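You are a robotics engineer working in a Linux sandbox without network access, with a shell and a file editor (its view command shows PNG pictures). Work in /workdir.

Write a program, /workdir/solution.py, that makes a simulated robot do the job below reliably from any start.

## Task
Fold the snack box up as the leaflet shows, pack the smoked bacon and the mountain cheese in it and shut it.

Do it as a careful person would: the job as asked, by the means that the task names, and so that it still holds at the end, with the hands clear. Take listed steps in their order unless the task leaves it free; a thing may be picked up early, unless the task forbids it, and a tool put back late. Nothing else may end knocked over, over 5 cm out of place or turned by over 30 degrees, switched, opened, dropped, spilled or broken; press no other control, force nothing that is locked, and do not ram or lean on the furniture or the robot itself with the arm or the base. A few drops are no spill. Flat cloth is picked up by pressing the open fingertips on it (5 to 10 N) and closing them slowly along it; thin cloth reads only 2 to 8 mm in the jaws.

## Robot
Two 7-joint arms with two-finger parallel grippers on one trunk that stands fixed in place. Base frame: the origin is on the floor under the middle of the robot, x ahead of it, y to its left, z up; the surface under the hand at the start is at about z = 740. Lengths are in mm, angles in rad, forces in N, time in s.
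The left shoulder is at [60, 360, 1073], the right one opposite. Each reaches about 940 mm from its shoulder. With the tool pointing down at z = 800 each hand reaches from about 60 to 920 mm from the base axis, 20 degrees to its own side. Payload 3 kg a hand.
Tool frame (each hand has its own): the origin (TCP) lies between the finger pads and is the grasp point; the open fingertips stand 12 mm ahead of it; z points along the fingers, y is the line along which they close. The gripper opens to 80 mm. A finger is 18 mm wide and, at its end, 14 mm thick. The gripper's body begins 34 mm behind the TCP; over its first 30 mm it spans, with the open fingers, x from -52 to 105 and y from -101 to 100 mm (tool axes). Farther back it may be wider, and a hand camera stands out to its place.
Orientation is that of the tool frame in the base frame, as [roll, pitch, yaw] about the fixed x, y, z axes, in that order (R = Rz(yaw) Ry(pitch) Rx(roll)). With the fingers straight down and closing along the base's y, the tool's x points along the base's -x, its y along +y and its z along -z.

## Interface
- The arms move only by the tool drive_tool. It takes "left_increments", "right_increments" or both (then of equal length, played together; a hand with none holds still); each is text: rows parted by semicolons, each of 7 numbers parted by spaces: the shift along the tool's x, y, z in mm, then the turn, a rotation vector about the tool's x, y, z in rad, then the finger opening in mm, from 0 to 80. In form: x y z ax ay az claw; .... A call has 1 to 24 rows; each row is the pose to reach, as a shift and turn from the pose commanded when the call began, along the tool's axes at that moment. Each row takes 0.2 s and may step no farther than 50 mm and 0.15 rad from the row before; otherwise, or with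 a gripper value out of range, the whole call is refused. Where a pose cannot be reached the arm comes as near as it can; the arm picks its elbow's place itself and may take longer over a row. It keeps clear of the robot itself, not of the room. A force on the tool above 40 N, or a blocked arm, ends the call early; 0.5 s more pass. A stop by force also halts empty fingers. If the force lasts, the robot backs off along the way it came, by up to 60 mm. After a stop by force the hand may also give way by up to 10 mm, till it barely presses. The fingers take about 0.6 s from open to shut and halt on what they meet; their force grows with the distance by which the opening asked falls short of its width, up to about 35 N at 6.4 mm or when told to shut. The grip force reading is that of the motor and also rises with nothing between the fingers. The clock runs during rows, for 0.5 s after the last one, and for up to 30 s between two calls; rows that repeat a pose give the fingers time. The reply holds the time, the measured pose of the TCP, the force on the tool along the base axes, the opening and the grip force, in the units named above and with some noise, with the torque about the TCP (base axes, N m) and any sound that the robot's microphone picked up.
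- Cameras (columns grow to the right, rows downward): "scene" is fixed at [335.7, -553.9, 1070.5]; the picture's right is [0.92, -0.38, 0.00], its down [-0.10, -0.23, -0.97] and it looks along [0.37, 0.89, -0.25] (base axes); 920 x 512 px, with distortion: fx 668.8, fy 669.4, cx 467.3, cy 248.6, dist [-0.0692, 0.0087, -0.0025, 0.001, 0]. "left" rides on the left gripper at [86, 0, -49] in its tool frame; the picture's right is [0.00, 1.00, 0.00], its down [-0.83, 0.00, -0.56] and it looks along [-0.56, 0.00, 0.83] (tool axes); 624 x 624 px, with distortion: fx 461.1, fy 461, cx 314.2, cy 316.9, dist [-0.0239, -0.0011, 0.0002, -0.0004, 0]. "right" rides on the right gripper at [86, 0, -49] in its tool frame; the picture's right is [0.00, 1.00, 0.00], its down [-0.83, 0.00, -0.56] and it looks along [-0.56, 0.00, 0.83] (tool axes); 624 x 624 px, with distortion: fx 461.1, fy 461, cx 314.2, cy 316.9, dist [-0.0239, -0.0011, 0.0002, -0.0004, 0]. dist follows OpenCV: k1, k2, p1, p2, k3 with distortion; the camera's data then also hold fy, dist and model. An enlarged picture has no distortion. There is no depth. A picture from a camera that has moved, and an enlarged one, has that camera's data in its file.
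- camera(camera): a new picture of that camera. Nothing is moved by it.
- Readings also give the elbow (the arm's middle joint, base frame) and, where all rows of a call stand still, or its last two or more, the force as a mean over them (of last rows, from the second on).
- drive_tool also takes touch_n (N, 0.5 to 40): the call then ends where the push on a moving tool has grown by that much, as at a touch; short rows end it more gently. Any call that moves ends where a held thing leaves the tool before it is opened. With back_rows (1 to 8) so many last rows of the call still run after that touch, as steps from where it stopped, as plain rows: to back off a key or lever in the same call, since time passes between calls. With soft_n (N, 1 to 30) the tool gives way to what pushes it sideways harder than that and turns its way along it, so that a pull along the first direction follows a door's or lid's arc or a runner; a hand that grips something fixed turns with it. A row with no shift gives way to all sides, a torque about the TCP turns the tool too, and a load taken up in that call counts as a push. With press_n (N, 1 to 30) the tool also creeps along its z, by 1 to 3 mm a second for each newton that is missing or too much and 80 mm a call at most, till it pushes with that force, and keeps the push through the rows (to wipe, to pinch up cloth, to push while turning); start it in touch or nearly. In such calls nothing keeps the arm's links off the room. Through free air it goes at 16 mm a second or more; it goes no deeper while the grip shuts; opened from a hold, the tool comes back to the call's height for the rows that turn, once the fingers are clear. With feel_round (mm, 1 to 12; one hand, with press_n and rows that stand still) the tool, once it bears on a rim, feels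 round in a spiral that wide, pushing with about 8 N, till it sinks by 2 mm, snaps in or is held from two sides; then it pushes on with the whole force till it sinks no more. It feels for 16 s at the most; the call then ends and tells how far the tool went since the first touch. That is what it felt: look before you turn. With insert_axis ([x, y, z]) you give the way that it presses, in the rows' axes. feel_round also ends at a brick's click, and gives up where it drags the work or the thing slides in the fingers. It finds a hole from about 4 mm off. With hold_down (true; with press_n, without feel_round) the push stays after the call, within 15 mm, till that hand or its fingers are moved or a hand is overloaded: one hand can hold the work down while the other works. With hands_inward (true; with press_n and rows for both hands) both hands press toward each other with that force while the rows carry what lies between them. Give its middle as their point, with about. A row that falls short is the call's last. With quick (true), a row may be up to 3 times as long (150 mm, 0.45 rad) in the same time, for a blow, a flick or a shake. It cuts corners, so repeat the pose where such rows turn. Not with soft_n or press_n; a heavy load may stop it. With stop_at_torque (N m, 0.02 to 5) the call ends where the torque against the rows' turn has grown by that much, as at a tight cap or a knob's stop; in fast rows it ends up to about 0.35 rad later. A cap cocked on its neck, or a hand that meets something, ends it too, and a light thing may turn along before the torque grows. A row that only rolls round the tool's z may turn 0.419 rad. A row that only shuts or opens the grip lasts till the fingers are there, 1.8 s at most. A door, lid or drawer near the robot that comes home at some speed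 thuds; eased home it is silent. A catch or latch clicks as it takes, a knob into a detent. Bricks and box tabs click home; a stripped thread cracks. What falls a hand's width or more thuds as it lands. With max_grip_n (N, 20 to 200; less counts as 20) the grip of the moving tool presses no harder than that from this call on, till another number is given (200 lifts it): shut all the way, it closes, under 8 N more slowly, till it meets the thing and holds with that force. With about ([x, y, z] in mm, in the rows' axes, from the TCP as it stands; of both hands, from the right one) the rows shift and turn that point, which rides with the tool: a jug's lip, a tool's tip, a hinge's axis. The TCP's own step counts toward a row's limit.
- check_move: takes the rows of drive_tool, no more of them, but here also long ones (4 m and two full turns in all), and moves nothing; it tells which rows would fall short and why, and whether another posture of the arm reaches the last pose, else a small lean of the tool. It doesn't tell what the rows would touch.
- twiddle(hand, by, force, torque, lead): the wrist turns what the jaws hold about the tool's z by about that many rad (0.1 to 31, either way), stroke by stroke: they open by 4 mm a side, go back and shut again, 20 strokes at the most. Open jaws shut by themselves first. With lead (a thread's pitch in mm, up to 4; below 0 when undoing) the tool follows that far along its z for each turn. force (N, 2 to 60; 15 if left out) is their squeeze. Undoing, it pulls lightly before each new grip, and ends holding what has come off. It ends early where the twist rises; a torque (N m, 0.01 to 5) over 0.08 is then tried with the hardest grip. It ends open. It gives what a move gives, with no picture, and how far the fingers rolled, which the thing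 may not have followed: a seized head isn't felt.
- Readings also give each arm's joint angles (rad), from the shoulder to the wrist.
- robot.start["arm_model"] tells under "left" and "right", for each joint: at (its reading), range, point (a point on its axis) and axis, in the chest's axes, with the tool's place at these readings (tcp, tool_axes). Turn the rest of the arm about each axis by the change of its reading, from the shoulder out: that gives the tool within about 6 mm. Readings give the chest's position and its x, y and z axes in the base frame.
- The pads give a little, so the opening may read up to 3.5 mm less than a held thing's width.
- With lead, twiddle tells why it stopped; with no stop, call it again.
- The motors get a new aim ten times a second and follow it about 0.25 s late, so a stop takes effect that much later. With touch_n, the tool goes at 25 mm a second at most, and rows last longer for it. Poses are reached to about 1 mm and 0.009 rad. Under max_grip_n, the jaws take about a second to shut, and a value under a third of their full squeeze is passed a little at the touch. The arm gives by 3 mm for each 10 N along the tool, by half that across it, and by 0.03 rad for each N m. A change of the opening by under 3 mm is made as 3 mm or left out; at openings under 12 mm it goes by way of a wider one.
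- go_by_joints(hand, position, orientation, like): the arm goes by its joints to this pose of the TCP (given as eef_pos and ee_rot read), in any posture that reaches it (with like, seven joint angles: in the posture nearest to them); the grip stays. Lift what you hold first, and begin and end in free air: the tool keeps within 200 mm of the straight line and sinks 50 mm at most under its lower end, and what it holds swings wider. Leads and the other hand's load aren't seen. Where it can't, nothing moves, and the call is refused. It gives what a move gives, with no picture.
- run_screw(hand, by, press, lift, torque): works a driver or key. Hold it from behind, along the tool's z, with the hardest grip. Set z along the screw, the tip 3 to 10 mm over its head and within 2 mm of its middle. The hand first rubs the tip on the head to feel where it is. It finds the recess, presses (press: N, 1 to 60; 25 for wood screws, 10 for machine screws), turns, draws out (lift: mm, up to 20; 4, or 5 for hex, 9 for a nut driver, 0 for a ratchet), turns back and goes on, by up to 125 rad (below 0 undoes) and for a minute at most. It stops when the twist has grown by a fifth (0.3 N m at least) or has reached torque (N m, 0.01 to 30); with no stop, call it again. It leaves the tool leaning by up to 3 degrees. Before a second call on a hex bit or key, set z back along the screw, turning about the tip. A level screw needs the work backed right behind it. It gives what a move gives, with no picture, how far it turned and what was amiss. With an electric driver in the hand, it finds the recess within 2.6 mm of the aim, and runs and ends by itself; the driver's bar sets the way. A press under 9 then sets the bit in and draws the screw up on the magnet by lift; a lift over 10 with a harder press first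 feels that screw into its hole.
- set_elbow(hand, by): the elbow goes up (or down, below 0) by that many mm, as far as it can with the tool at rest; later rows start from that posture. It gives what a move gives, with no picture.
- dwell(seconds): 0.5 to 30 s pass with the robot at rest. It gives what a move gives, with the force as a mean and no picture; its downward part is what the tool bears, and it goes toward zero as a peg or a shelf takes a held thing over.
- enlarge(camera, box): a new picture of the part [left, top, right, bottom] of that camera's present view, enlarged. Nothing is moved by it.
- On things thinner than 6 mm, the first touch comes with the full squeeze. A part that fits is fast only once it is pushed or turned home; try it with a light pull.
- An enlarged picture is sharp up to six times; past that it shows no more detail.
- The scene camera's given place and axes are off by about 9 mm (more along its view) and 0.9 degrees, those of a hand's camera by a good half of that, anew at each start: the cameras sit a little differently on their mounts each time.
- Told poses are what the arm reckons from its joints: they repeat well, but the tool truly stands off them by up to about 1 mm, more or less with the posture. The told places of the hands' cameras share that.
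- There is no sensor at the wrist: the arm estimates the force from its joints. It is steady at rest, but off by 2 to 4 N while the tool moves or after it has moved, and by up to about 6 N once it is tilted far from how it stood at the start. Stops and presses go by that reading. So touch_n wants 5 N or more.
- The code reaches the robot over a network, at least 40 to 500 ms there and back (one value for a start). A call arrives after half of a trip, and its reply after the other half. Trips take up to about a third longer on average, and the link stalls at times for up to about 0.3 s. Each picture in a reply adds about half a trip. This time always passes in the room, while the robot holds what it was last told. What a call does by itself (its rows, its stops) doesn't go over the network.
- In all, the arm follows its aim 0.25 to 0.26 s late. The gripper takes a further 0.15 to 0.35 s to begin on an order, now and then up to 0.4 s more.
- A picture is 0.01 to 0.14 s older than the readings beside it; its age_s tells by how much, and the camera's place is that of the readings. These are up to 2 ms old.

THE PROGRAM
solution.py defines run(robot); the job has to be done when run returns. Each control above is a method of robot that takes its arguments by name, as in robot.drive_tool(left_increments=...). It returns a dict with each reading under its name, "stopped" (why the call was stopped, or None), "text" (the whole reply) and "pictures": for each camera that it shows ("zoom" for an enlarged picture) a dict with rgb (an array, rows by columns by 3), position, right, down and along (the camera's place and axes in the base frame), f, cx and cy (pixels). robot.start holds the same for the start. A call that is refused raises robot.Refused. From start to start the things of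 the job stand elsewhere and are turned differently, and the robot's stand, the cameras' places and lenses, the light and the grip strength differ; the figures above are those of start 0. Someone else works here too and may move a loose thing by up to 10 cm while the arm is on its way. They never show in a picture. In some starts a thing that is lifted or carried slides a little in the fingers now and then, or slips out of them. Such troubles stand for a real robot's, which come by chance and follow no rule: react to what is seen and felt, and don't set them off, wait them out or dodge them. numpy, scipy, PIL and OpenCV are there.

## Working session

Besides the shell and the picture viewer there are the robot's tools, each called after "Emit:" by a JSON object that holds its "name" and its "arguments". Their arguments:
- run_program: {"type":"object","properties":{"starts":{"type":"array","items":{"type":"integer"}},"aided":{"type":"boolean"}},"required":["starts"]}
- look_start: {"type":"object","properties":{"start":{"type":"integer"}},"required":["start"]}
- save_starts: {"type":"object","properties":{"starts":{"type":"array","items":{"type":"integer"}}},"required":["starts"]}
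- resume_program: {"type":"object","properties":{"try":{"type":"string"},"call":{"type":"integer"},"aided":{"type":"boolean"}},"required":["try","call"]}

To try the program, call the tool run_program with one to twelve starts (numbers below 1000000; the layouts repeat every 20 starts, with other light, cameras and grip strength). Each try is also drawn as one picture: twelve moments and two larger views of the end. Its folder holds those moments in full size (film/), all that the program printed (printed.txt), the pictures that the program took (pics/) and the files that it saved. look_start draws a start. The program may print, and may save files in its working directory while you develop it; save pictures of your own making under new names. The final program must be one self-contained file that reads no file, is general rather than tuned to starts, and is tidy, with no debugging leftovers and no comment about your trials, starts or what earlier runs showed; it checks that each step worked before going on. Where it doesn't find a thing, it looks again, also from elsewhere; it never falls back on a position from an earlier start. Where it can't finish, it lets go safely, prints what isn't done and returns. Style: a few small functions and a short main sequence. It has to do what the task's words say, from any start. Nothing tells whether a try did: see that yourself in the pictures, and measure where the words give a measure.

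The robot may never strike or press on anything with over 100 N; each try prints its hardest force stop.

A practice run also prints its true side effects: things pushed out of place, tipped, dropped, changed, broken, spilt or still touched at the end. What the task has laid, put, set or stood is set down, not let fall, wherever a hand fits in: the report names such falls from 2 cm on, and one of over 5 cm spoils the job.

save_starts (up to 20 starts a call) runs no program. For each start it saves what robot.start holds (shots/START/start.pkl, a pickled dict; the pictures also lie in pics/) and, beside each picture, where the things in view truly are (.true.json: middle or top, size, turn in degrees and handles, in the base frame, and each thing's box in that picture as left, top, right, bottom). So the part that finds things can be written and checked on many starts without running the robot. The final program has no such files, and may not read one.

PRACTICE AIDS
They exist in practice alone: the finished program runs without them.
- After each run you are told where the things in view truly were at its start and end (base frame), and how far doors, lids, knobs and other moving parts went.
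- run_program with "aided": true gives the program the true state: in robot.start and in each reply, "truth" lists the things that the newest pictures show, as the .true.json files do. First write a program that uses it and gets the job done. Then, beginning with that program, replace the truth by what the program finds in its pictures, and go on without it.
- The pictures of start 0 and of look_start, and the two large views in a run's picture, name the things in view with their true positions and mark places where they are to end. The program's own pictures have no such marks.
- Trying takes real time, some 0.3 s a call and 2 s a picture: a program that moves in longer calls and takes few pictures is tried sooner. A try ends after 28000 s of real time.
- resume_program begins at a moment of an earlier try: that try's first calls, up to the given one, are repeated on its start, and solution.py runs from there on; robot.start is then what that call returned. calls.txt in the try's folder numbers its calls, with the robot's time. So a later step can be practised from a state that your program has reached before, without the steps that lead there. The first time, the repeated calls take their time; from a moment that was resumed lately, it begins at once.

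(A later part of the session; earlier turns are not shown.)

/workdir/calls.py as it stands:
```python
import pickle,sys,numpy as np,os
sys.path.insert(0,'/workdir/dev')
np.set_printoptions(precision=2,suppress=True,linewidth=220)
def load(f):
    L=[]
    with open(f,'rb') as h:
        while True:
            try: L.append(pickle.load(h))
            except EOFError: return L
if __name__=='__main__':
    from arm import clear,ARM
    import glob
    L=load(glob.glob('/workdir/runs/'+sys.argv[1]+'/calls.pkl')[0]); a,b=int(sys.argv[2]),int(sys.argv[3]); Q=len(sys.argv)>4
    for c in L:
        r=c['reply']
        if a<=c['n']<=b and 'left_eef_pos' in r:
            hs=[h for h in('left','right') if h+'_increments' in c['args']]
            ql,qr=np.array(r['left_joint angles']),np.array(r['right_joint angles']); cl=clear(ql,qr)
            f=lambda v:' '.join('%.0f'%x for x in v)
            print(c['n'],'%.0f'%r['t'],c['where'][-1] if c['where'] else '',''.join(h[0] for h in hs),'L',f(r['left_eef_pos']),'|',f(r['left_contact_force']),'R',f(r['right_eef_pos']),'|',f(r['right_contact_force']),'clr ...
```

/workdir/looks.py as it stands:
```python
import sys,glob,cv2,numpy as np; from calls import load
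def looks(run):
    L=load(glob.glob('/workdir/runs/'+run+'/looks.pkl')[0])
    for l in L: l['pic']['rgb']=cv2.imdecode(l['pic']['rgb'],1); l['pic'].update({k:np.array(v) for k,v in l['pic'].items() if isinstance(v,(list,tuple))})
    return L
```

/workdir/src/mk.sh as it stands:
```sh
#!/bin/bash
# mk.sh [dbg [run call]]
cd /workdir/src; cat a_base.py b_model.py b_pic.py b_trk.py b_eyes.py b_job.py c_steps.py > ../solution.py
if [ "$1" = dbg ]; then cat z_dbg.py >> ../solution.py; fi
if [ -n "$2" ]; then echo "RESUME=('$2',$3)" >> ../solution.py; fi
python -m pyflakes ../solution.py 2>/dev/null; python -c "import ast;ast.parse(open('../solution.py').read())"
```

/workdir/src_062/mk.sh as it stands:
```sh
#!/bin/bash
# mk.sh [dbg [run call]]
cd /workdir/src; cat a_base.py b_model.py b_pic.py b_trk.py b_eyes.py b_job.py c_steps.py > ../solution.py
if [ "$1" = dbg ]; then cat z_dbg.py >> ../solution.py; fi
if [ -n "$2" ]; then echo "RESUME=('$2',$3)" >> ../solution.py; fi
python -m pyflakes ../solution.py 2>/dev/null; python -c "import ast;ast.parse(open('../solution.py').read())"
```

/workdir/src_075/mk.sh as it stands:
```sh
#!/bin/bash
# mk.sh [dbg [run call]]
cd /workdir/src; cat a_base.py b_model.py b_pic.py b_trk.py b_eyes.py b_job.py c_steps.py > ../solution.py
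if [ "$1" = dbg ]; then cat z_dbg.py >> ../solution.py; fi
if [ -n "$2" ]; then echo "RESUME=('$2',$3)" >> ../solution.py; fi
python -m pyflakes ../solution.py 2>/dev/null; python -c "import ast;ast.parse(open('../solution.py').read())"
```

View /workdir/runs/076_start204/film.png

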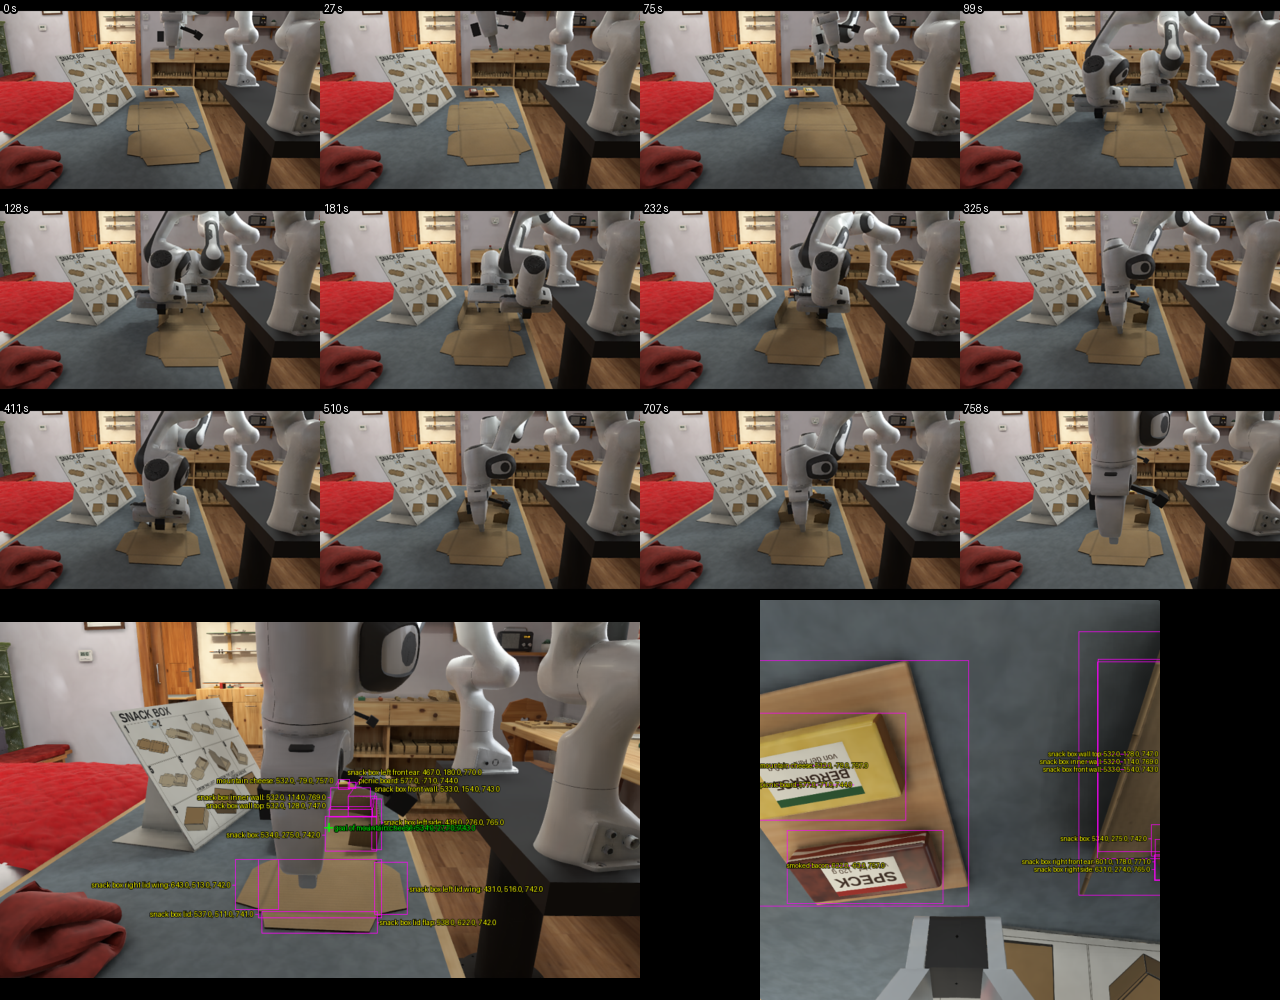

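View /workdir/runs/076_start1018/film.png

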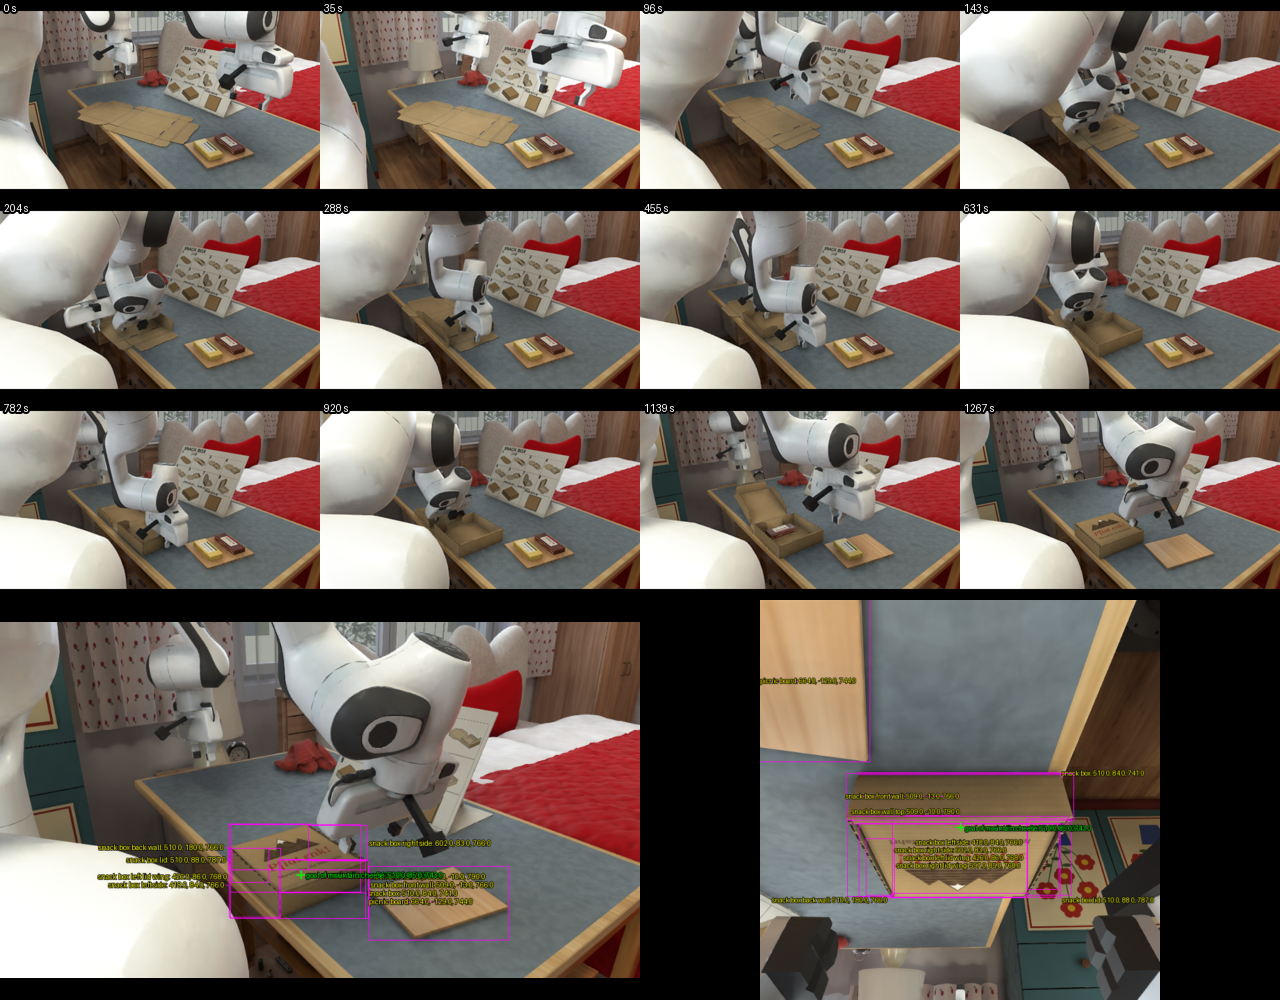

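```bash
cd /workdir; cp solution.py solution_076.py; ls runs/076_start204 runs/076_start204/pics | head -70 | tr '\n' ' '; cat src/z_dbg.py; cat q.sh; sed -n 1,3p runs/076_start204/calls.txt | cut -c1-300
```

```text
runs/076_start204: calls.txt film film.png pics printed.txt solution.py  runs/076_start204/pics: 000_left.json 000_left.png 000_right.json 000_right.png 000_scene.json 000_scene.png 002_left.json 002_left.png 003_right.json 003_right.png 006_left.json 006_left.png 007_right.json 007_right.png 011_right.json 011_right.png 014_right.json 014_right.png 018_right.json 018_right.png 022_left.json 022_left.png 026_left.json 026_left.png 029_left.json 029_left.png 033_left.json 033_left.png 037_left.json 037_left.png 047_left.json 047_left.png 057_left.json 057_left.png 075_left.json 075_left.png 079_left.json 079_left.png 088_left.json 088_left.png 097_left.json 097_left.png 118_left.json 118_left.png 126_left.json 126_left.png 135_left.json 135_left.png 143_left.json 143_left.png 145_left.json 145_left.png 152_left.json 152_left.png 160_right.json 160_right.png 167_right.json 167_right.png 169_right.json 169_right.png 177_right.json 

# ================================================================ DEV ONLY
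import pickle,sys,time
np.set_printoptions(precision=1, suppress=True, linewidth=200)
RESUME=STOP=None; MID={}
class Logged:
    def __init__(s,r): s.r=r; s.start=r.start; s.f=open('calls.pkl','wb'); s.n=0; s.Refused=r.Refused; s.t=0; s.last={}
    def __getattr__(s,name):
        def call(**k):
            if s.n>900: raise RuntimeError('too many calls')
            R=getattr(s.r,name)(**k); s.n+=1; s.t=R.get('t',s.t); s.last=R
            fr=sys._getframe(1); st=[]
            while fr and fr.f_code.co_name!='run': st.append(fr.f_code.co_name); fr=fr.f_back
            st=[x for x in st[::-1] if x not in('retry','go','drive','act','attempt','<lambda>','d_retry','d_look','d_find_box','d_picture','d_go')]
            odd=[l for l in R['text'].split('\n') if ('out of reach' in l or 'leant' in l or 'heard' in l or 'stopped' in l)]
            if odd: print('  c%d'%s.n,'/'.join(st[-2:]),' | '.join(odd).replace(' out of reach, approached as far as the arm can','').replace('; the commanded pose is now the measured one','').replace(' (the readings are from after the stop)','')[:170])
            pickle.dump(dict(n=s.n,name=name,where=st,args=k,reply={a:b for a,b in R.items() if a!='pictures'}),s.f); s.f.flush()
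            return R
        return call
def short(n):
    return n.replace('snack box ','').replace('left','near').replace('right','far').replace('lid wing','wing').replace('lid flap','flap').replace('smoked ','').replace('mountain ','').replace('picnic ','')
ab=lambda n:''.join(w[0] for w in n.split())+('g' if 'wing' in n else '')
def true_frame(T):
    b=T['snack box']; yaw=b['yaw']; P=[b['centre'][:2]]; Q=[(0,0)]
    for n,q in (('near side',(-91.5,0)),('far side',(91.5,0)),('front wall',(0,-96.5)),('back wall',(0,96.5))):
        if n in T: P.append(T[n]['pivot'][:2]); Q.append(q)
    if 'back wall' in T and abs(T['back wall']['now'])<3 and 'lid' in T:
        P.append(T['lid']['pivot'][:2]); Q.append((0,144.5))
        if abs(T['lid']['now'])<3:
            P.append(T['lid']['centre'][:2]); Q.append((0,236.3))
            if 'flap' in T: P.append(T['flap']['pivot'][:2]); Q.append((0,327.5))
    P=np.array(P,float);Q=np.array(Q,float)
    if len(P)>=3:
        p=P-P.mean(0);q=Q-Q.mean(0); y=np.degrees(np.arctan2((q[:,0]*p[:,1]-q[:,1]*p[:,0]).sum(),(p*q).sum()))
        yaw=np.clip(y,yaw-.5,yaw+.5)
    return flat_pose(*(P-Q@turn(UP,yaw)[:2,:2].T).mean(0),yaw)
D=dict(n=0,T={},share=0)
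o_init,o_picture,o_look,o_find_box,o_retry,o_track,o_find_things,o_see=Senses.__init__,Senses.picture,Senses.look,Senses.find_box,retry,track,find_things,Senses.see_food
def d_init(s,robot):
    o_init(s,Logged(robot)); D['log']=open('looks.pkl','wb'); D['st']=open('states.pkl','wb')
def d_picture(s,hand):
    P=o_picture(s,hand); T=D['T']={short(t['name']):t for t in s.robot.last.get('truth',[])}; p=dict(P.data); p['rgb']=cv2.imencode('.png',p['rgb'])[1]
    fr=sys._getframe(1); st=[]; names=()
    while fr and fr.f_code.co_name!='run':
        st.append(fr.f_code.co_name); names=names or fr.f_locals.get('names',()); fr=fr.f_back
    tag='cal' if 'calibrate' in st else 'survey' if 'survey' in st else 'find' if 'find_box' in st else 'look' if 'look' in st else 'food'
    pickle.dump(dict(hand=hand,names=names,tag=tag,where=st,call=s.robot.n,pic=p,prior=(s.arms.frame,dict(s.angle)),mounts=dict(s.mounts),edge=s.arms.edge,board=s.board,truth=T,frame=true_frame(T) if 'snack box' in T else None,
        angle={**s.angle,**{n:t['now'] for n,t in T.items() if n in PANELS and 'now' in t}},tool={h:s.arms.measured(h) for h in HANDS},width={h:s.arms.width(h) for h in HANDS},t=s.robot.t),D['log']); D['log'].flush()
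    D['n']+=1; D['share']=0; return P
def track(*a,**k):
    r=o_track(*a,**k); D['share']=max(D['share'],r[2]); return r
def report(s,kind,F0,names,ok):
    T,F=D['T'],s.arms.frame; d=inv(F0)@F; out=[]; q=at(inv(F),s.last.camera()[:3,3])*(0,1,0); q[1]=np.clip(q[1],-100,300)
    if np.abs(at(d,q)-q).max()>9 or abs(yaw_of(d))>4: out.append('moved %s'%np.r_[(at(d,q)-q)[:2],yaw_of(d)])
    if 'snack box' in T:
        G=true_frame(T); e=np.r_[(at(F,q)-at(G,q))[:2],yaw_of(inv(G)@F)]
        if np.abs(e[:2]).max()>3 or abs(e[2])>1.3: out.append('ERR %s'%e)
    for n in NAMES[1:]:
        t=T.get(n,{}).get('now')
        if (n in names and (t is None or abs(t-s.angle[n])>4 or len(names)>1 or 'ear' not in n and t<78 and n!='flap')) or (t is not None and abs(t-s.angle[n])>16 and D.get(n)!=round(t/6)): out.append('%s=%.0f'%(ab(n),s.angle[n])+('' if t is None else '(%.0f)'%t)); D[n]=t and round(t/6)
    if out or not ok or D['share']<.5: print('%3.0f c%d #%d %s%s %.2f'%(s.robot.t,s.robot.n,D['n']-1,kind,'' if ok else ' FAILED',D['share']),*out)
def d_look(s,hand,*names):
    F0,ok=s.arms.frame,False
    try: o_look(s,hand,*names); ok=True
    finally: report(s,hand[0],F0,names,ok)
def d_find_box(s,*names):
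    F0,ok=s.arms.frame,False
    try: o_find_box(s,*names); ok=True
    finally: report(s,'find',F0,names,ok)
def d_see(s,name,guess):
    f=o_see(s,name,guess); t=D['T'].get(name)
    if f is None: print('   #%d no'%(D['n']-1),name)
    elif t:
        G=s.arms.frame@f; e=np.r_[G[:2,3]-t['centre'][:2],(yaw_of(G)-t['yaw']+90)%180-90]
        if np.abs(e).max()>3.5: print('   #%d'%(D['n']-1),name,'ERR',e)
    return f
KEEP=('mounts','angle','board','board_side','pinned','holder'); KEEPA=('frame','edge','aim','opening','reply')
def restore(job):
    f=open('/workdir/runs/%s/states.pkl'%RESUME[0],'rb')
    st=None
    while True:
        try: s1=pickle.load(f)
        except EOFError: break
        if s1['n']>RESUME[1]: break
        if st is None or s1['n']>st['n']: st=s1
    if st['n']<RESUME[1]:
        D['mid']=True; st['n']=RESUME[1]
        for k in ('aim','opening','reply'): st['arms'][k]=getattr(job.arms,k)
    for k in KEEP: setattr(job,k,st.get(k))
    for k in KEEPA: setattr(job.arms,k,st['arms'][k])
    if np.ndim(job.pinned)==2: job.pinned=at(job.pinned,LENS)
    job.robot.n=st['n']; D['skip']={'the front wall':'raising the front wall'}.get(st['what'],st['what'])
def d_retry(job,what,*a):
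    if D.get('skip'):
        if what!=D['skip']: return
        D['skip']=None
        if D.get('mid'): job.angle.update(MID); job.stand_back(); job.find_box(*a[2:])
    pickle.dump(dict(n=job.robot.n,what=what,arms={k:getattr(job.arms,k) for k in KEEPA},**{k:getattr(job,k) for k in KEEP}),D['st']); D['st'].flush()
    D.setdefault('steps',[]).append('%s c%d'%(''.join(w[0] for w in what.split() if w!='the'),job.robot.n))
    o_retry(job,what,*a)
    if what==STOP: raise SystemExit
def find_things(job):
    if RESUME: return restore(job)
    o_find_things(job); F=job.arms.frame
    print('%3.0f c%d edge %.0f'%(job.robot.t,job.robot.n,job.arms.edge),'blank',np.r_[F[:2,3],yaw_of(F)],'board',np.r_[job.board[:2,3],yaw_of(job.board)]); report(job,'cal',F,(),True)
Senses.__init__,Senses.picture,Senses.look,Senses.find_box,Senses.see_food,retry=d_init,d_picture,d_look,d_find_box,d_see,d_retry
o_run=run
def run(robot):
    try: o_run(robot)
    except SystemExit: pass
    finally: print('steps:',', '.join(D.get('steps',[])))
CHUNK={}; HALT=None
o_go=Arms.go
def d_go(s,step=40,**args):
    fr=sys._getframe(1); nm=fr.f_code.co_name
    if nm=='attempt': nm=fr.f_back.f_code.co_name
    if nm==HALT: raise SystemExit
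    if nm not in CHUNK: return o_go(s,step,**args)
    ways={h:s.rows(h,args.pop(h),step) for h in HANDS if h in args}; k=CHUNK[nm]
    for i in range(0,max(map(len,ways.values())),k): o_go(s,45,**{h:w[i:i+k] or w[-1:] for h,w in ways.items()},**args)
Arms.go=d_go
#!/bin/bash
# q.sh line... : debug build whose runs pop their settings from queue.txt
cd /workdir; src/mk.sh dbg; printf '%s\n' "$@" > queue.txt
echo "Q=open('/workdir/queue.txt').read().strip().split('\n'); exec(Q[0]); open('/workdir/queue.txt','w').write('\n'.join(Q[1:])); print(Q[0])" >> solution.py
1 1.9 s drive_tool
2 2.1 s camera
3 2.5 s camera
```

```bash
cd /workdir && src/mk.sh dbg && cat >> solution.py <<'E'
CHUNK={'stroke':3}
E
cat fr2.py ang.py
```

```text
# chain angles through the front-wall step
import sys,glob,numpy as np; from calls import load
for d in sorted(sum((glob.glob('runs/'+g) for g in sys.argv[2:]),[])):
    try: C=load(d+'/calls.pkl')
    except FileNotFoundError: continue
    out=[]
    for c in C:
        w=c['where'][-1] if c['where'] else ''
        if w in sys.argv[1].split(',') and c['name']=='drive_tool':
            r=c['reply']; T={t['name'].replace('snack box ',''):t for t in r['truth']}; g=lambda n:'%.0f'%T[n]['now'] if n in T else '-'
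            if g('front wall') in('0','-0'): out.append('sides %s,%s'%(g('left side'),g('right side'))); continue
            out.append('%s,%s,%s e%.0f f%.0f,%.0f%s'%(g('front wall'),g('wall top'),g('inner wall'),max(T.get(n,{}).get('now',0) for n in('left front ear','right front ear')),*r['right_contact_force'][1:],'!' if r['stopped'] else '*' if 'click' in r['text'] else ''))
    if out: print(d[5:],' | '.join(out[:int(__import__('os').environ.get('N',6))]))
import sys,glob; from calls import load
L=load(glob.glob('/workdir/runs/'+sys.argv[1]+'/calls.pkl')[0]); a,b=int(sys.argv[2]),int(sys.argv[3]); names=sys.argv[4].split(',')
f=lambda v:' '.join('%.0f'%x for x in v)
for c in L:
    r=c['reply']
    if a<=c['n']<=b and 'left_eef_pos' in r:
        T={t['name'].replace('snack box ',''):t for t in r['truth']}; hs=[h for h in('left','right') if h+'_increments' in c['args']]
        print(c['n'],c['where'][-1] if c['where'] else '',[T[n]['now'] if n in T else None for n in names],'box',f(T['snack box']['centre']) if 'snack box' in T else '',*['%s %s | %s w%.0f'%(h[0],' '.join('%.1f'%x for x in r[h+'_eef_pos']),f(r[h+'_contact_force']),r[h+'_grip_width']) for h in hs])
```

Emit:
{"name": "run_program", "arguments": {"starts": [204,1018], "aided": true}}

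```text
start 204: the program ran to its end; ended at 923 s after 380 calls; force stops 0; side effects: none; picture: runs/077_start204/film.png
truly, at the start (base frame, mm): snack box middle [559.0, 274.0, 741.0], turned 10.0 degrees; smoked bacon middle [622.0, -63.0, 757.0], turned -80.0 degrees; snack box inside top [559.0, 275.0, 743.0], turned 10.0 degrees; mountain cheese middle [532.0, -79.0, 757.0], turned -80.0 degrees; snack box back wall middle [539.0, 393.0, 741.0], turned to -0.0 degrees (shut 90.0, open 0.0); snack box left back ear middle [425.0, 373.0, 741.0], turned to 0.0 degrees (shut 90.0, open 0.0); snack box left side middle [445.0, 254.0, 741.0], turned to 0.0 degrees (shut 90.0, open 0.0); picnic board middle [577.0, -71.0, 744.0], turned -80.0 degrees; snack box right back ear middle [653.0, 411.0, 741.0], turned to 0.0 degrees (shut 90.0, open 0.0); snack box lid middle [520.0, 506.0, 741.0], turned to 0.0 degrees (shut 90.0, open 0.0); snack box right side middle [673.0, 293.0, 741.0], turned to 0.0 degrees (shut 90.0, open 0.0); snack box left lid wing middle [415.0, 492.0, 741.0], turned to 0.0 degrees (shut 90.0, open 0.0); snack box front wall middle [579.0, 154.0, 741.0], turned to -0.0 degrees (shut 90.0, open 0.0); snack box right lid wing middle [623.0, 527.0, 741.0], turned to 0.0 degrees (shut 90.0, open 0.0); snack box left front ear middle [465.0, 134.0, 741.0], turned to -0.0 degrees (shut 90.0, open 0.0); snack box inner wall middle [588.0, 101.0, 741.0], turned to 0.0 degrees (shut 90.0, open 0.0)
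truly, at the end (base frame, mm): snack box middle [532.0, 142.0, 741.0], turned -2.0 degrees; snack box inside top [532.0, 144.0, 743.0], turned -2.0 degrees; snack box wall top middle [529.0, 49.0, 790.0], turned to 89.3 degrees (shut 90.0, open 0.0); picnic board middle [577.0, -71.0, 744.0], turned -80.0 degrees; snack box front wall middle [529.0, 45.0, 766.0], turned to 89.4 degrees (shut 90.0, open 0.0); snack box inner wall middle [529.0, 52.0, 766.0], turned to 89.8 degrees (shut 90.0, open 0.0); snack box lid flap middle [529.0, 56.0, 763.0], turned to 88.6 degrees (shut 90.0, open 0.0); snack box lid middle [532.0, 147.0, 786.0], turned to 91.7 degrees (shut 90.0, open 0.0); snack box right lid wing middle [618.0, 142.0, 767.0], turned to 92.2 degrees (shut 90.0, open 0.0); snack box left lid wing middle [444.0, 147.0, 767.0], turned to 87.8 degrees (shut 90.0, open 0.0); snack box left side middle [440.0, 145.0, 766.0], turned to 89.4 degrees (shut 90.0, open 0.0); snack box right side middle [624.0, 139.0, 766.0], turned to 89.4 degrees (shut 90.0, open 0.0); snack box back wall middle [535.0, 238.0, 766.0], turned to 90.4 degrees (shut 90.0, open 0.0); snack box left back ear middle [470.0, 237.0, 766.0], turned to 89.8 degrees (shut 90.0, open 0.0); red t-shirt middle [880.0, 714.0, 768.0], its own corners (two of the hem, then the upper outer ends) [[875.0, 654.0, 776.0], [855.0, 707.0, 741.0], [891.0, 767.0, 741.0], [917.0, 613.0, 755.0]], the middle of its top edge [941.0, 713.0, 743.0], 20% lying open; leaflet middle [846.0, 178.0, 873.0], turned -101.0 degrees
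truly, parts that move: snack box back wall turns from 90 (shut) to 0 (open) degrees: -0 at the start, -0.1 to 90.5 on the way, 90.4 at the end; snack box left back ear turns from 90 (shut) to 0 (open) degrees: 0 at the start, -25.9 to 145 on the way, 89.8 at the end; snack box left side turns from 90 (shut) to 0 (open) degrees: 0 at the start, 0 to 146.5 on the way, 89.4 at the end; snack box right back ear turns from 90 (shut) to 0 (open) degrees: 0 at the start, -20 to 144.3 on the way, 89.8 at the end; snack box lid turns from 90 (shut) to 0 (open) degrees: 0 at the start, -1 to 91.7 on the way, 91.7 at the end; snack box right side turns from 90 (shut) to 0 (open) degrees: 0 at the start, 0 to 143.3 on the way, 89.4 at the end; snack box left lid wing turns from 90 (shut) to 0 (open) degrees: 0 at the start, 0 to 149.8 on the way, 87.8 at the end; snack box front wall turns from 90 (shut) to 0 (open) degrees: -0 at the start, -0 to 92.7 on the way, 89.4 at the end
 44 c27 edge 361 blank [558.2 273.4   9.6] board [576. -72. -81.]
450 c195 #29 find 0.74 fw=42(44) wt=34(31)
  c205 lock_front/close_front stopped in row 3 (right hand): the held thing left the tool
  c215 lock_front/press_tabs heard: click, click
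784 c332 #44 find 0.81 bw=23 l=3(-1)
   #45 bacon ERR [2. 0. 4.]
909 c376 #51 find 0.85 bw=91 l=91(92)
The box is folded, packed and shut.
steps: fs c27, sub c27, ns c57, sub c57, nbe c98, fbe c112, ffe c121, nfe c134, rfw c143, lfw c195, fw c223, sb c223, nw c255, sb c255, f c288, rl c308, pb c332, pc c345, sl c357

start 1018: the program ran to its end; ended at 1205 s after 448 calls; force stops 3, the hardest at 47 N; side effects: none; picture: runs/077_start1018/film.png
truly, at the start (base frame, mm): snack box middle [583.0, 186.0, 741.0], turned 25.0 degrees; smoked bacon middle [709.0, -139.0, 757.0], turned -102.0 degrees; snack box inside top [582.0, 188.0, 743.0], turned 25.0 degrees; mountain cheese middle [619.0, -119.0, 757.0], turned -102.0 degrees; snack box back wall middle [532.0, 296.0, 741.0], turned to -0.0 degrees (shut 90.0, open 0.0); snack box left back ear middle [427.0, 247.0, 741.0], turned to 0.0 degrees (shut 90.0, open 0.0); snack box left side middle [478.0, 138.0, 741.0], turned to 0.0 degrees (shut 90.0, open 0.0); picnic board middle [664.0, -129.0, 744.0], turned -102.0 degrees; snack box lid middle [483.0, 401.0, 741.0], turned to -0.0 degrees (shut 90.0, open 0.0); snack box left lid wing middle [386.0, 359.0, 741.0], turned to 0.0 degrees (shut 90.0, open 0.0); snack box right back ear middle [637.0, 344.0, 741.0], turned to 0.0 degrees (shut 90.0, open 0.0); snack box right side middle [687.0, 235.0, 741.0], turned to 0.0 degrees (shut 90.0, open 0.0); snack box right lid wing middle [578.0, 448.0, 741.0], turned to 0.0 degrees (shut 90.0, open 0.0); snack box front wall middle [633.0, 77.0, 741.0], turned to -0.0 degrees (shut 90.0, open 0.0); snack box left front ear middle [529.0, 27.0, 741.0], turned to -0.0 degrees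 (shut 90.0, open 0.0); snack box wall top middle [645.0, 52.0, 741.0], turned to -0.0 degrees (shut 90.0, open 0.0)
truly, at the end (base frame, mm): snack box middle [512.0, 95.0, 741.0], turned 3.0 degrees; snack box wall top middle [516.0, 2.0, 790.0], turned to 89.5 degrees (shut 90.0, open 0.0); snack box front wall middle [516.0, -2.0, 766.0], turned to 89.4 degrees (shut 90.0, open 0.0); snack box inner wall middle [516.0, 5.0, 766.0], turned to 89.7 degrees (shut 90.0, open 0.0); snack box lid flap middle [516.0, 9.0, 768.0], turned to 88.0 degrees (shut 90.0, open 0.0); snack box left front ear middle [453.0, -1.0, 766.0], turned to 89.6 degrees (shut 90.0, open 0.0); picnic board middle [664.0, -126.0, 744.0], turned -103.0 degrees; snack box lid middle [512.0, 101.0, 789.0], turned to 91.9 degrees (shut 90.0, open 0.0); snack box right lid wing middle [599.0, 102.0, 770.0], turned to 89.5 degrees (shut 90.0, open 0.0); snack box left lid wing middle [425.0, 94.0, 770.0], turned to 92.3 degrees (shut 90.0, open 0.0); snack box right side middle [604.0, 99.0, 766.0], turned to 89.2 degrees (shut 90.0, open 0.0); snack box left side middle [420.0, 91.0, 766.0], turned to 89.3 degrees (shut 90.0, open 0.0); snack box back wall middle [508.0, 192.0, 766.0], turned to 88.6 degrees (shut 90.0, open 0.0); snack box left back ear middle [443.0, 186.0, 766.0], turned to 89.5 degrees (shut 90.0, open 0.0)
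truly, parts that move: snack box back wall turns from 90 (shut) to 0 (open) degrees: -0 at the start, -0.2 to 90.5 on the way, 88.6 at the end; snack box left back ear turns from 90 (shut) to 0 (open) degrees: 0 at the start, -25.6 to 144.5 on the way, 89.5 at the end; snack box left side turns from 90 (shut) to 0 (open) degrees: 0 at the start, 0 to 146.7 on the way, 89.3 at the end; snack box lid turns from 90 (shut) to 0 (open) degrees: -0 at the start, -1.7 to 91.9 on the way, 91.9 at the end; snack box left lid wing turns from 90 (shut) to 0 (open) degrees: 0 at the start, -0.3 to 156.4 on the way, 92.3 at the end; snack box right back ear turns from 90 (shut) to 0 (open) degrees: 0 at the start, -17.4 to 144.8 on the way, 89.5 at the end; snack box right side turns from 90 (shut) to 0 (open) degrees: 0 at the start, 0 to 142.4 on the way, 89.2 at the end; snack box right lid wing turns from 90 (shut) to 0 (open) degrees: 0 at the start, 0 to 152.3 on the way, 89.5 at the end
ghten right hand: row 1
375 c134 #25 r 0.47
507 c195 #29 find 0.66 fw=41(44) wt=38(32)
  c206 lock_front/close_front stopped in row 4 (right hand): the held thing left the tool
  c213 lock_front/close_front stopped in row 3 (right hand): the held thing left the tool
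  c215 lock_front/press_tabs heard: click, click
the far wing: the right hand did not land on flat card
634 c244 #33 find 0.69 fwg=0
876 c328 #43 find 0.68 bw=23 l=3(-1)
   #44 bacon ERR [ 5. -2.  2.]
  c339 pack stopped in row 5 (right hand): the force on the tool changed by as much as was asked; the commanded pose now lies on the row's line, as far along as the tool got
  c350 pack stopped in row 11 (right hand): the held thing left the tool
packing the cheese: stopped in row 11 (right hand): the held thing left the tool; the commanded pose is now the measured one
   #52 cheese ERR [ 6. -1.  1.]
  c364 pack/take stopped in row 2 (right hand): the force on the tool passed its limit at 47 N
packing the cheese: stopped in row 2 (right hand): the force on the tool passed its limit at 47 N (the readings are from after the stop); the commanded pose is now the measured one
   #54 cheese ERR [ 1.9 -4.  -3. ]
   #56 cheese ERR [ 6. -1.  1.]
  c377 pack/take stopped in row 12 (right hand): the force on the tool passed its limit at 40 N
packing the cheese: stopped in row 12 (right hand): the force on the tool passed its limit at 40 N (the readings are from after the stop); the commanded pose is now the measured one
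   #60 cheese ERR [ 6. -1.  1.]
  c391 pack/take stopped in row 2 (right hand): the force on the tool passed its limit at 45 N
packing the cheese: stopped in row 2 (right hand): the force on the tool passed its limit at 45 N (the readings are from after the stop); the commanded pose is now the measured one
   #64 cheese ERR [ 6.  -2.5  1. ]
  c405 pack/take stopped in row 3 (right hand): the force on the tool changed by as much as was asked; the commanded pose now lies on the row's line, as far along as the tool got
packing the cheese: stopped in row 3 (right hand): the force on the tool changed by as much as was asked; the commanded pose now lies on the row's line, as far along as the tool got
   #66 cheese ERR [ 2.7 -4.1 -3. ]
   #68 cheese ERR [ 6. -1.  1.]
1186 c444 #70 find 0.71 bw=90 l=91(92)
The box is folded, packed and shut.
steps: fs c27, sub c27, ns c67, nbe c99, fbe c113, ffe c121, nfe c134, rfw c143, lfw c195, fw c223, sb c223, nw c264, f c284, rl c304, pb c328, pc c342, sl c425
```

```bash
cd /workdir && head -c 2500 runs/077_start1018/printed.txt; echo; python calls.py 077_start1018 340 425 | cut -c1-190 | grep -v camera | head -70
```

```text
 53 c27 edge 410 blank [582.2 185.9  24.9] board [ 663. -132.   78.]
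  c70 pin/straighten right hand: row 1
375 c134 #25 r 0.47
507 c195 #29 find 0.66 fw=41(44) wt=38(32)
  c206 lock_front/close_front stopped in row 4 (right hand): the held thing left the tool
  c213 lock_front/close_front stopped in row 3 (right hand): the held thing left the tool
  c215 lock_front/press_tabs heard: click, click
the far wing: the right hand did not land on flat card
634 c244 #33 find 0.69 fwg=0
876 c328 #43 find 0.68 bw=23 l=3(-1)
   #44 bacon ERR [ 5. -2.  2.]
  c339 pack stopped in row 5 (right hand): the force on the tool changed by as much as was asked; the commanded pose now lies on the row's line, as far along as the tool got
  c350 pack stopped in row 11 (right hand): the held thing left the tool
packing the cheese: stopped in row 11 (right hand): the held thing left the tool; the commanded pose is now the measured one
   #52 cheese ERR [ 6. -1.  1.]
  c364 pack/take stopped in row 2 (right hand): the force on the tool passed its limit at 47 N
packing the cheese: stopped in row 2 (right hand): the force on the tool passed its limit at 47 N (the readings are from after the stop); the commanded pose is now the measured one
   #54 cheese ERR [ 1.9 -4.  -3. ]
   #56 cheese ERR [ 6. -1.  1.]
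  c377 pack/take stopped in row 12 (right hand): the force on the tool passed its limit at 40 N
packing the cheese: stopped in row 12 (right hand): the force on the tool passed its limit at 40 N (the readings are from after the stop); the commanded pose is now the measured one
   #60 cheese ERR [ 6. -1.  1.]
  c391 pack/take stopped in row 2 (right hand): the force on the tool passed its limit at 45 N
packing the cheese: stopped in row 2 (right hand): the force on the tool passed its limit at 45 N (the readings are from after the stop); the commanded pose is now the measured one
   #64 cheese ERR [ 6.  -2.5  1. ]
  c405 pack/take stopped in row 3 (right hand): the force on the tool changed by as much as was asked; the commanded pose now lies on the row's line, as far along as the tool got
packing the cheese: stopped in row 3 (right hand): the force on the tool changed by as much as was asked; the commanded pose now lies on the row's line, as far along as the tool got
   #66 cheese ERR [ 2.7 -4.1 -3. ]
   #68 cheese ERR [ 6. -1.  1.]
1186 c444 #70 find 0.71 bw=90 l=91(92)
The box is folded, packed and shut.
steps: fs c27, sub c27, ns c67, nbe c99, fbe c113, ffe c121, nfe c134, rfw c1
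340 919 pack r L 511 508 935 | 3 2 -2 R 511 132 842 | 1 0 -5 clr 195(7,7)
341 922 view r L 511 508 935 | 4 2 -2 R 497 102 917 | 2 -0 -2 clr 204(5,5)
343 926 view r L 512 508 935 | 1 1 -3 R 635 -133 954 | 0 3 -2 clr 404(5,5)
345 930 take r L 512 508 935 | 0 3 -1 R 619 -121 872 | -1 2 -1 clr 403(5,5)
347 934 take r L 512 508 935 | 1 1 -2 R 619 -121 785 | -1 2 -0 clr 423(5,5)
348 936 take r L 511 508 935 | 1 1 -2 R 619 -120 763 | 3 -0 -1 clr 429(5,5)
349 939 take r L 512 508 935 | 1 1 -2 R 619 -120 763 | 3 -0 -1 clr 430(5,5)
350 943 pack r L 512 508 935 | 2 0 -3 R 551 -9 820 | 1 -1 -0 clr 324(5,5)
351 944 stand_back l L 511 508 935 | 1 0 -3 R 551 -8 820 | 1 -1 -1 clr 324(5,5)
352 946 stand_back r L 511 508 935 | 1 0 -3 R 550 -9 852 | 1 2 -3 clr 317(5,5)
353 949 park r L 512 508 935 | 1 2 -1 R 512 -174 926 | 0 2 1 clr 449(4,5)
354 953 view l L 436 136 1094 | 2 0 -0 R 512 -174 926 | 2 1 -1 clr 116(7,5)
356 959 park l L 510 510 935 | 1 -2 -1 R 512 -174 926 | -1 1 -0 clr 450(4,5)
357 962 view r L 510 510 935 | 4 1 -2 R 498 28 916 | 2 0 -1 clr 264(5,5)
359 966 view r L 510 509 935 | 2 1 -2 R 635 -132 954 | -0 2 -3 clr 404(5,5)
361 970 take r L 510 509 935 | 2 1 -4 R 573 -50 872 | 1 1 -1 clr 337(5,5)
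363 974 take r L 510 509 935 | 1 2 -3 R 583 -49 799 | -6 -4 35 clr 355(5,5)
364 976 take r L 510 510 935 | -0 3 -1 R 584 -49 800 | 0 -1 5 clr 356(5,5)
365 977 stand_back l L 510 509 935 | 0 3 -1 R 584 -49 800 | 2 -1 2 clr 355(5,5)
366 979 stand_back r L 510 509 935 | 0 3 -1 R 584 -49 854 | 0 1 -2 clr 343(5,5)
367 982 park r L 510 509 935 | 0 3 -1 R 513 -172 926 | 0 -0 0 clr 448(4,5)
368 986 view l L 436 137 1095 | 3 2 -1 R 513 -171 926 | 1 0 -2 clr 115(7,5)
370 992 park l L 508 512 935 | 2 0 -3 R 513 -171 926 | 2 -0 -2 clr 450(4,5)
371 995 view r L 507 511 935 | 1 2 -1 R 499 30 917 | 2 -2 -2 clr 264(5,5)
373 999 view r L 507 511 935 | 1 2 -0 R 636 -132 954 | -0 0 -1 clr 407(5,5)
375 1003 take r L 507 511 935 | 2 2 -2 R 572 -49 872 | 4 1 -2 clr 340(5,5)
377 1008 take r L 507 512 935 | 2 1 -2 R 581 -47 800 | 2 -1 1 clr 357(5,5)
378 1009 stand_back l L 507 511 935 | 2 1 -2 R 581 -48 800 | 0 -1 4 clr 355(5,5)
379 1011 stand_back r L 507 511 935 | 2 2 -2 R 580 -48 854 | -0 1 -4 clr 345(5,5)
380 1014 park r L 507 511 935 | 0 1 -3 R 516 -171 927 | 2 2 -1 clr 450(5,5)
381 1018 view l L 436 137 1095 | 0 2 -1 R 516 -171 927 | 0 2 -0 clr 113(7,5)
383 1025 park l L 501 514 935 | 3 1 -2 R 516 -170 927 | -0 -0 -2 clr 451(2,5)
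384 1028 view r L 502 514 935 | 0 3 -2 R 499 32 916 | 2 0 -0 clr 265(5,5)
386 1032 view r L 502 514 935 | 1 3 -3 R 636 -132 954 | 1 2 -2 clr 410(5,5)
388 1035 take r L 501 514 935 | 0 4 -2 R 574 -49 872 | -2 1 -1 clr 342(5,5)
390 1040 take r L 501 514 936 | 3 2 -0 R 580 -49 799 | -12 -6 35 clr 359(5,5)
391 1041 take r L 501 515 935 | -1 1 -2 R 582 -48 800 | 1 0 -2 clr 359(5,5)
392 1042 stand_back l L 502 514 935 | 1 1 -2 R 582 -48 800 | -2 1 3 clr 358(5,5)
393 1044 stand_back r L 502 514 935 | 0 2 -3 R 581 -48 854 | -0 2 -3 clr 349(5,5)
394 1047 park r L 502 514 935 | -0 2 -1 R 519 -168 926 | 1 1 -1 clr 450(5,5)
395 1051 view l L 436 139 1095 | 2 -0 -1 R 519 -168 926 | -2 1 -1 clr 112(7,5)
397 1058 park l L 497 516 936 | -1 2 -2 R 519 -168 926 | 2 1 -2 clr 450(2,5)
398 1061 view r L 497 516 935 | 2 2 -2 R 500 35 916 | 1 -0 -0 clr 263(5,5)
400 1065 view r L 497 516 935 | 1 2 -1 R 636 -134 954 | -0 1 -1 clr 414(5,5)
402 1068 take r L 497 516 935 | 0 1 -2 R 573 -50 872 | 2 1 -1 clr 344(5,5)
404 1072 take r L 497 516 936 | 1 2 -3 R 580 -53 783 | -1 -2 7 clr 365(5,5)
405 1074 take r L 497 516 936 | 1 1 -2 R 579 -53 782 | 1 -2 -1 clr 366(5,5)
406 1076 stand_back l L 497 516 935 | 2 2 -2 R 579 -52 782 | -1 -2 -2 clr 365(5,5)
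407 1078 stand_back r L 497 516 935 | 1 2 -3 R 579 -52 853 | -0 0 -3 clr 349(5,5)
408 1081 park r L 497 516 935 | 1 2 -2 R 520 -164 927 | 1 2 -2 clr 447(2,5)
409 1085 view l L 434 141 1095 | 1 1 -1 R 520 -164 927 | 0 0 -2 clr 111(7,5)
411 1091 park l L 494 518 935 | 1 1 -2 R 520 -164 927 | 1 0 -2 clr 444(2,5)
412 1094 view r L 494 518 935 | 2 2 -3 R 499 38 917 | 0 -0 -1 clr 263(5,5)
414 1098 view r L 494 518 935 | -0 2 -3 R 636 -133 954 | 2 -0 -2 clr 416(5,5)
416 1102 take r L 494 518 935 | 0 2 -3 R 573 -49 873 | 1 -1 -2 clr 345(5,5)
418 1106 take r L 494 518 935 | 2 4 -2 R 579 -51 780 | -0 1 -1 clr 364(5,5)
419 1108 take r L 494 518 935 | 2 4 -2 R 579 -50 760 | -0 -2 4 clr 367(5,5)
420 1110 take r L 494 518 935 | 2 4 -2 R 578 -50 760 | -1 0 3 clr 367(5,5)
421 1115 pack r L 494 518 935 | 0 3 -3 R 512 68 774 | 1 0 -1 clr 290(7,7)
422 1117 pack r L 494 518 935 | 0 3 -3 R 512 68 761 | 1 2 3 clr 296(2,5)
423 1120 pack r L 494 518 935 | 0 3 -3 R 512 68 843 | 2 -1 -4 clr 267(7,7)
424 1123 view r L 494 518 935 | 0 2 -2 R 500 37 917 | 1 1 -3 clr 264(5,5)
```

```bash
cd /workdir && cat show.py | head -40; python show.py 077_start1018 25 44 45 48 52 54 && ls view
```

```text
# show.py run n [n..]: the picture with the true edges (green) and the tracked ones (red)
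import sys,cv2,numpy as np; from looks import looks
exec(open('solution.py').read().split('# ======')[0])
def drawn(l,res=True):
    P=Picture(l['hand'],l['pic'],l['mounts']); im=np.ascontiguousarray(l['pic']['rgb'][...,::-1])
    sets=[(l['frame'],l['angle'],(0,255,0))]
    if res: r=track(P,*l['prior'],l['names'],20 if l['tag']=='find' else 12); sets.append((r[0],r[1],(0,0,255))); print({n:round(r[1][n]) for n in l['names']},round(r[2],2))
    for F,A,c in sets:
        for p in seen_edges(P,F,A)[1][::3]: im[int(p[1]+.5),int(p[0]+.5)]=c; cv2.circle(im,(int(p[0]+.5),int(p[1]+.5)),1,c,-1)
    return im
if __name__=='__main__':
    L=looks(sys.argv[1]); cv2.imwrite('view/m.png',np.hstack([drawn(L[int(n)]) for n in sys.argv[2:]]))
{'far front ear': 83} 0.47
{} 0.64
{} 0.74
{} 0.75
{} 0.47
{} 0.64
a.png
b_058_start0.png
b_058_start8.png
leaf.png
m.png
m2.png
scenes0.png
scenes1.png
tops.png
```

```bash
cd /workdir && python show.py 077_start1018 25 52 53 && python - <<'E'
from looks import looks
L=looks('077_start1018')
for n in (48,49,50,51,52,53,54,55,56):
    l=L[n]; print(n,l['call'],l['tag'],{k:(l['truth'][k]['centre'],l['truth'][k]['yaw']) for k in ('cheese','board','snack box') if k in l['truth']})
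print(L[52]['truth'].get('cheese')); print(L[52]['mounts'])
E
```

```text
{'far front ear': 83} 0.47
{} 0.47
{} 0.65
48 346 food {'cheese': ([619.0, -119.0, 757.0], -102.0), 'board': ([664.0, -129.0, 744.0], -102.0), 'snack box': ([511.0, 86.0, 741.0], 0.0)}
49 355 find {'cheese': ([573.0, -50.0, 756.0], 175.0), 'board': ([664.0, -129.0, 744.0], -102.0), 'snack box': ([512.0, 87.0, 741.0], 0.0)}
50 358 food {'cheese': ([573.0, -50.0, 756.0], 175.0), 'snack box': ([512.0, 87.0, 741.0], 0.0)}
51 360 food {'cheese': ([573.0, -50.0, 756.0], 175.0), 'board': ([664.0, -129.0, 744.0], -102.0), 'snack box': ([512.0, 87.0, 741.0], 0.0)}
52 362 food {'cheese': ([573.0, -50.0, 756.0], 175.0), 'board': ([664.0, -129.0, 744.0], -102.0), 'snack box': ([512.0, 87.0, 741.0], 0.0)}
53 369 find {'cheese': ([573.0, -50.0, 756.0], 175.0), 'board': ([664.0, -129.0, 744.0], -102.0), 'snack box': ([513.0, 89.0, 741.0], 1.0)}
54 372 food {'cheese': ([573.0, -50.0, 756.0], 175.0), 'snack box': ([513.0, 89.0, 741.0], 1.0)}
55 374 food {'cheese': ([573.0, -50.0, 756.0], 175.0), 'board': ([664.0, -129.0, 744.0], -102.0), 'snack box': ([513.0, 89.0, 741.0], 1.0)}
56 376 food {'cheese': ([573.0, -50.0, 756.0], 175.0), 'board': ([664.0, -129.0, 744.0], -102.0), 'snack box': ([513.0, 89.0, 741.0], 1.0)}
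{'name': 'mountain cheese', 'centre': [573.0, -50.0, 756.0], 'size': [105.0, 52.0, 19.0], 'yaw': 175.0, 'tilt': 7, 'foot_top_z': [740.0, 773.0]}
{'left': array([ 2.53, -1.05,  0.24, -0.57, -0.03,  0.42]), 'right': array([-0.29, -0.91,  8.17,  0.17,  0.34,  0.05])}
```

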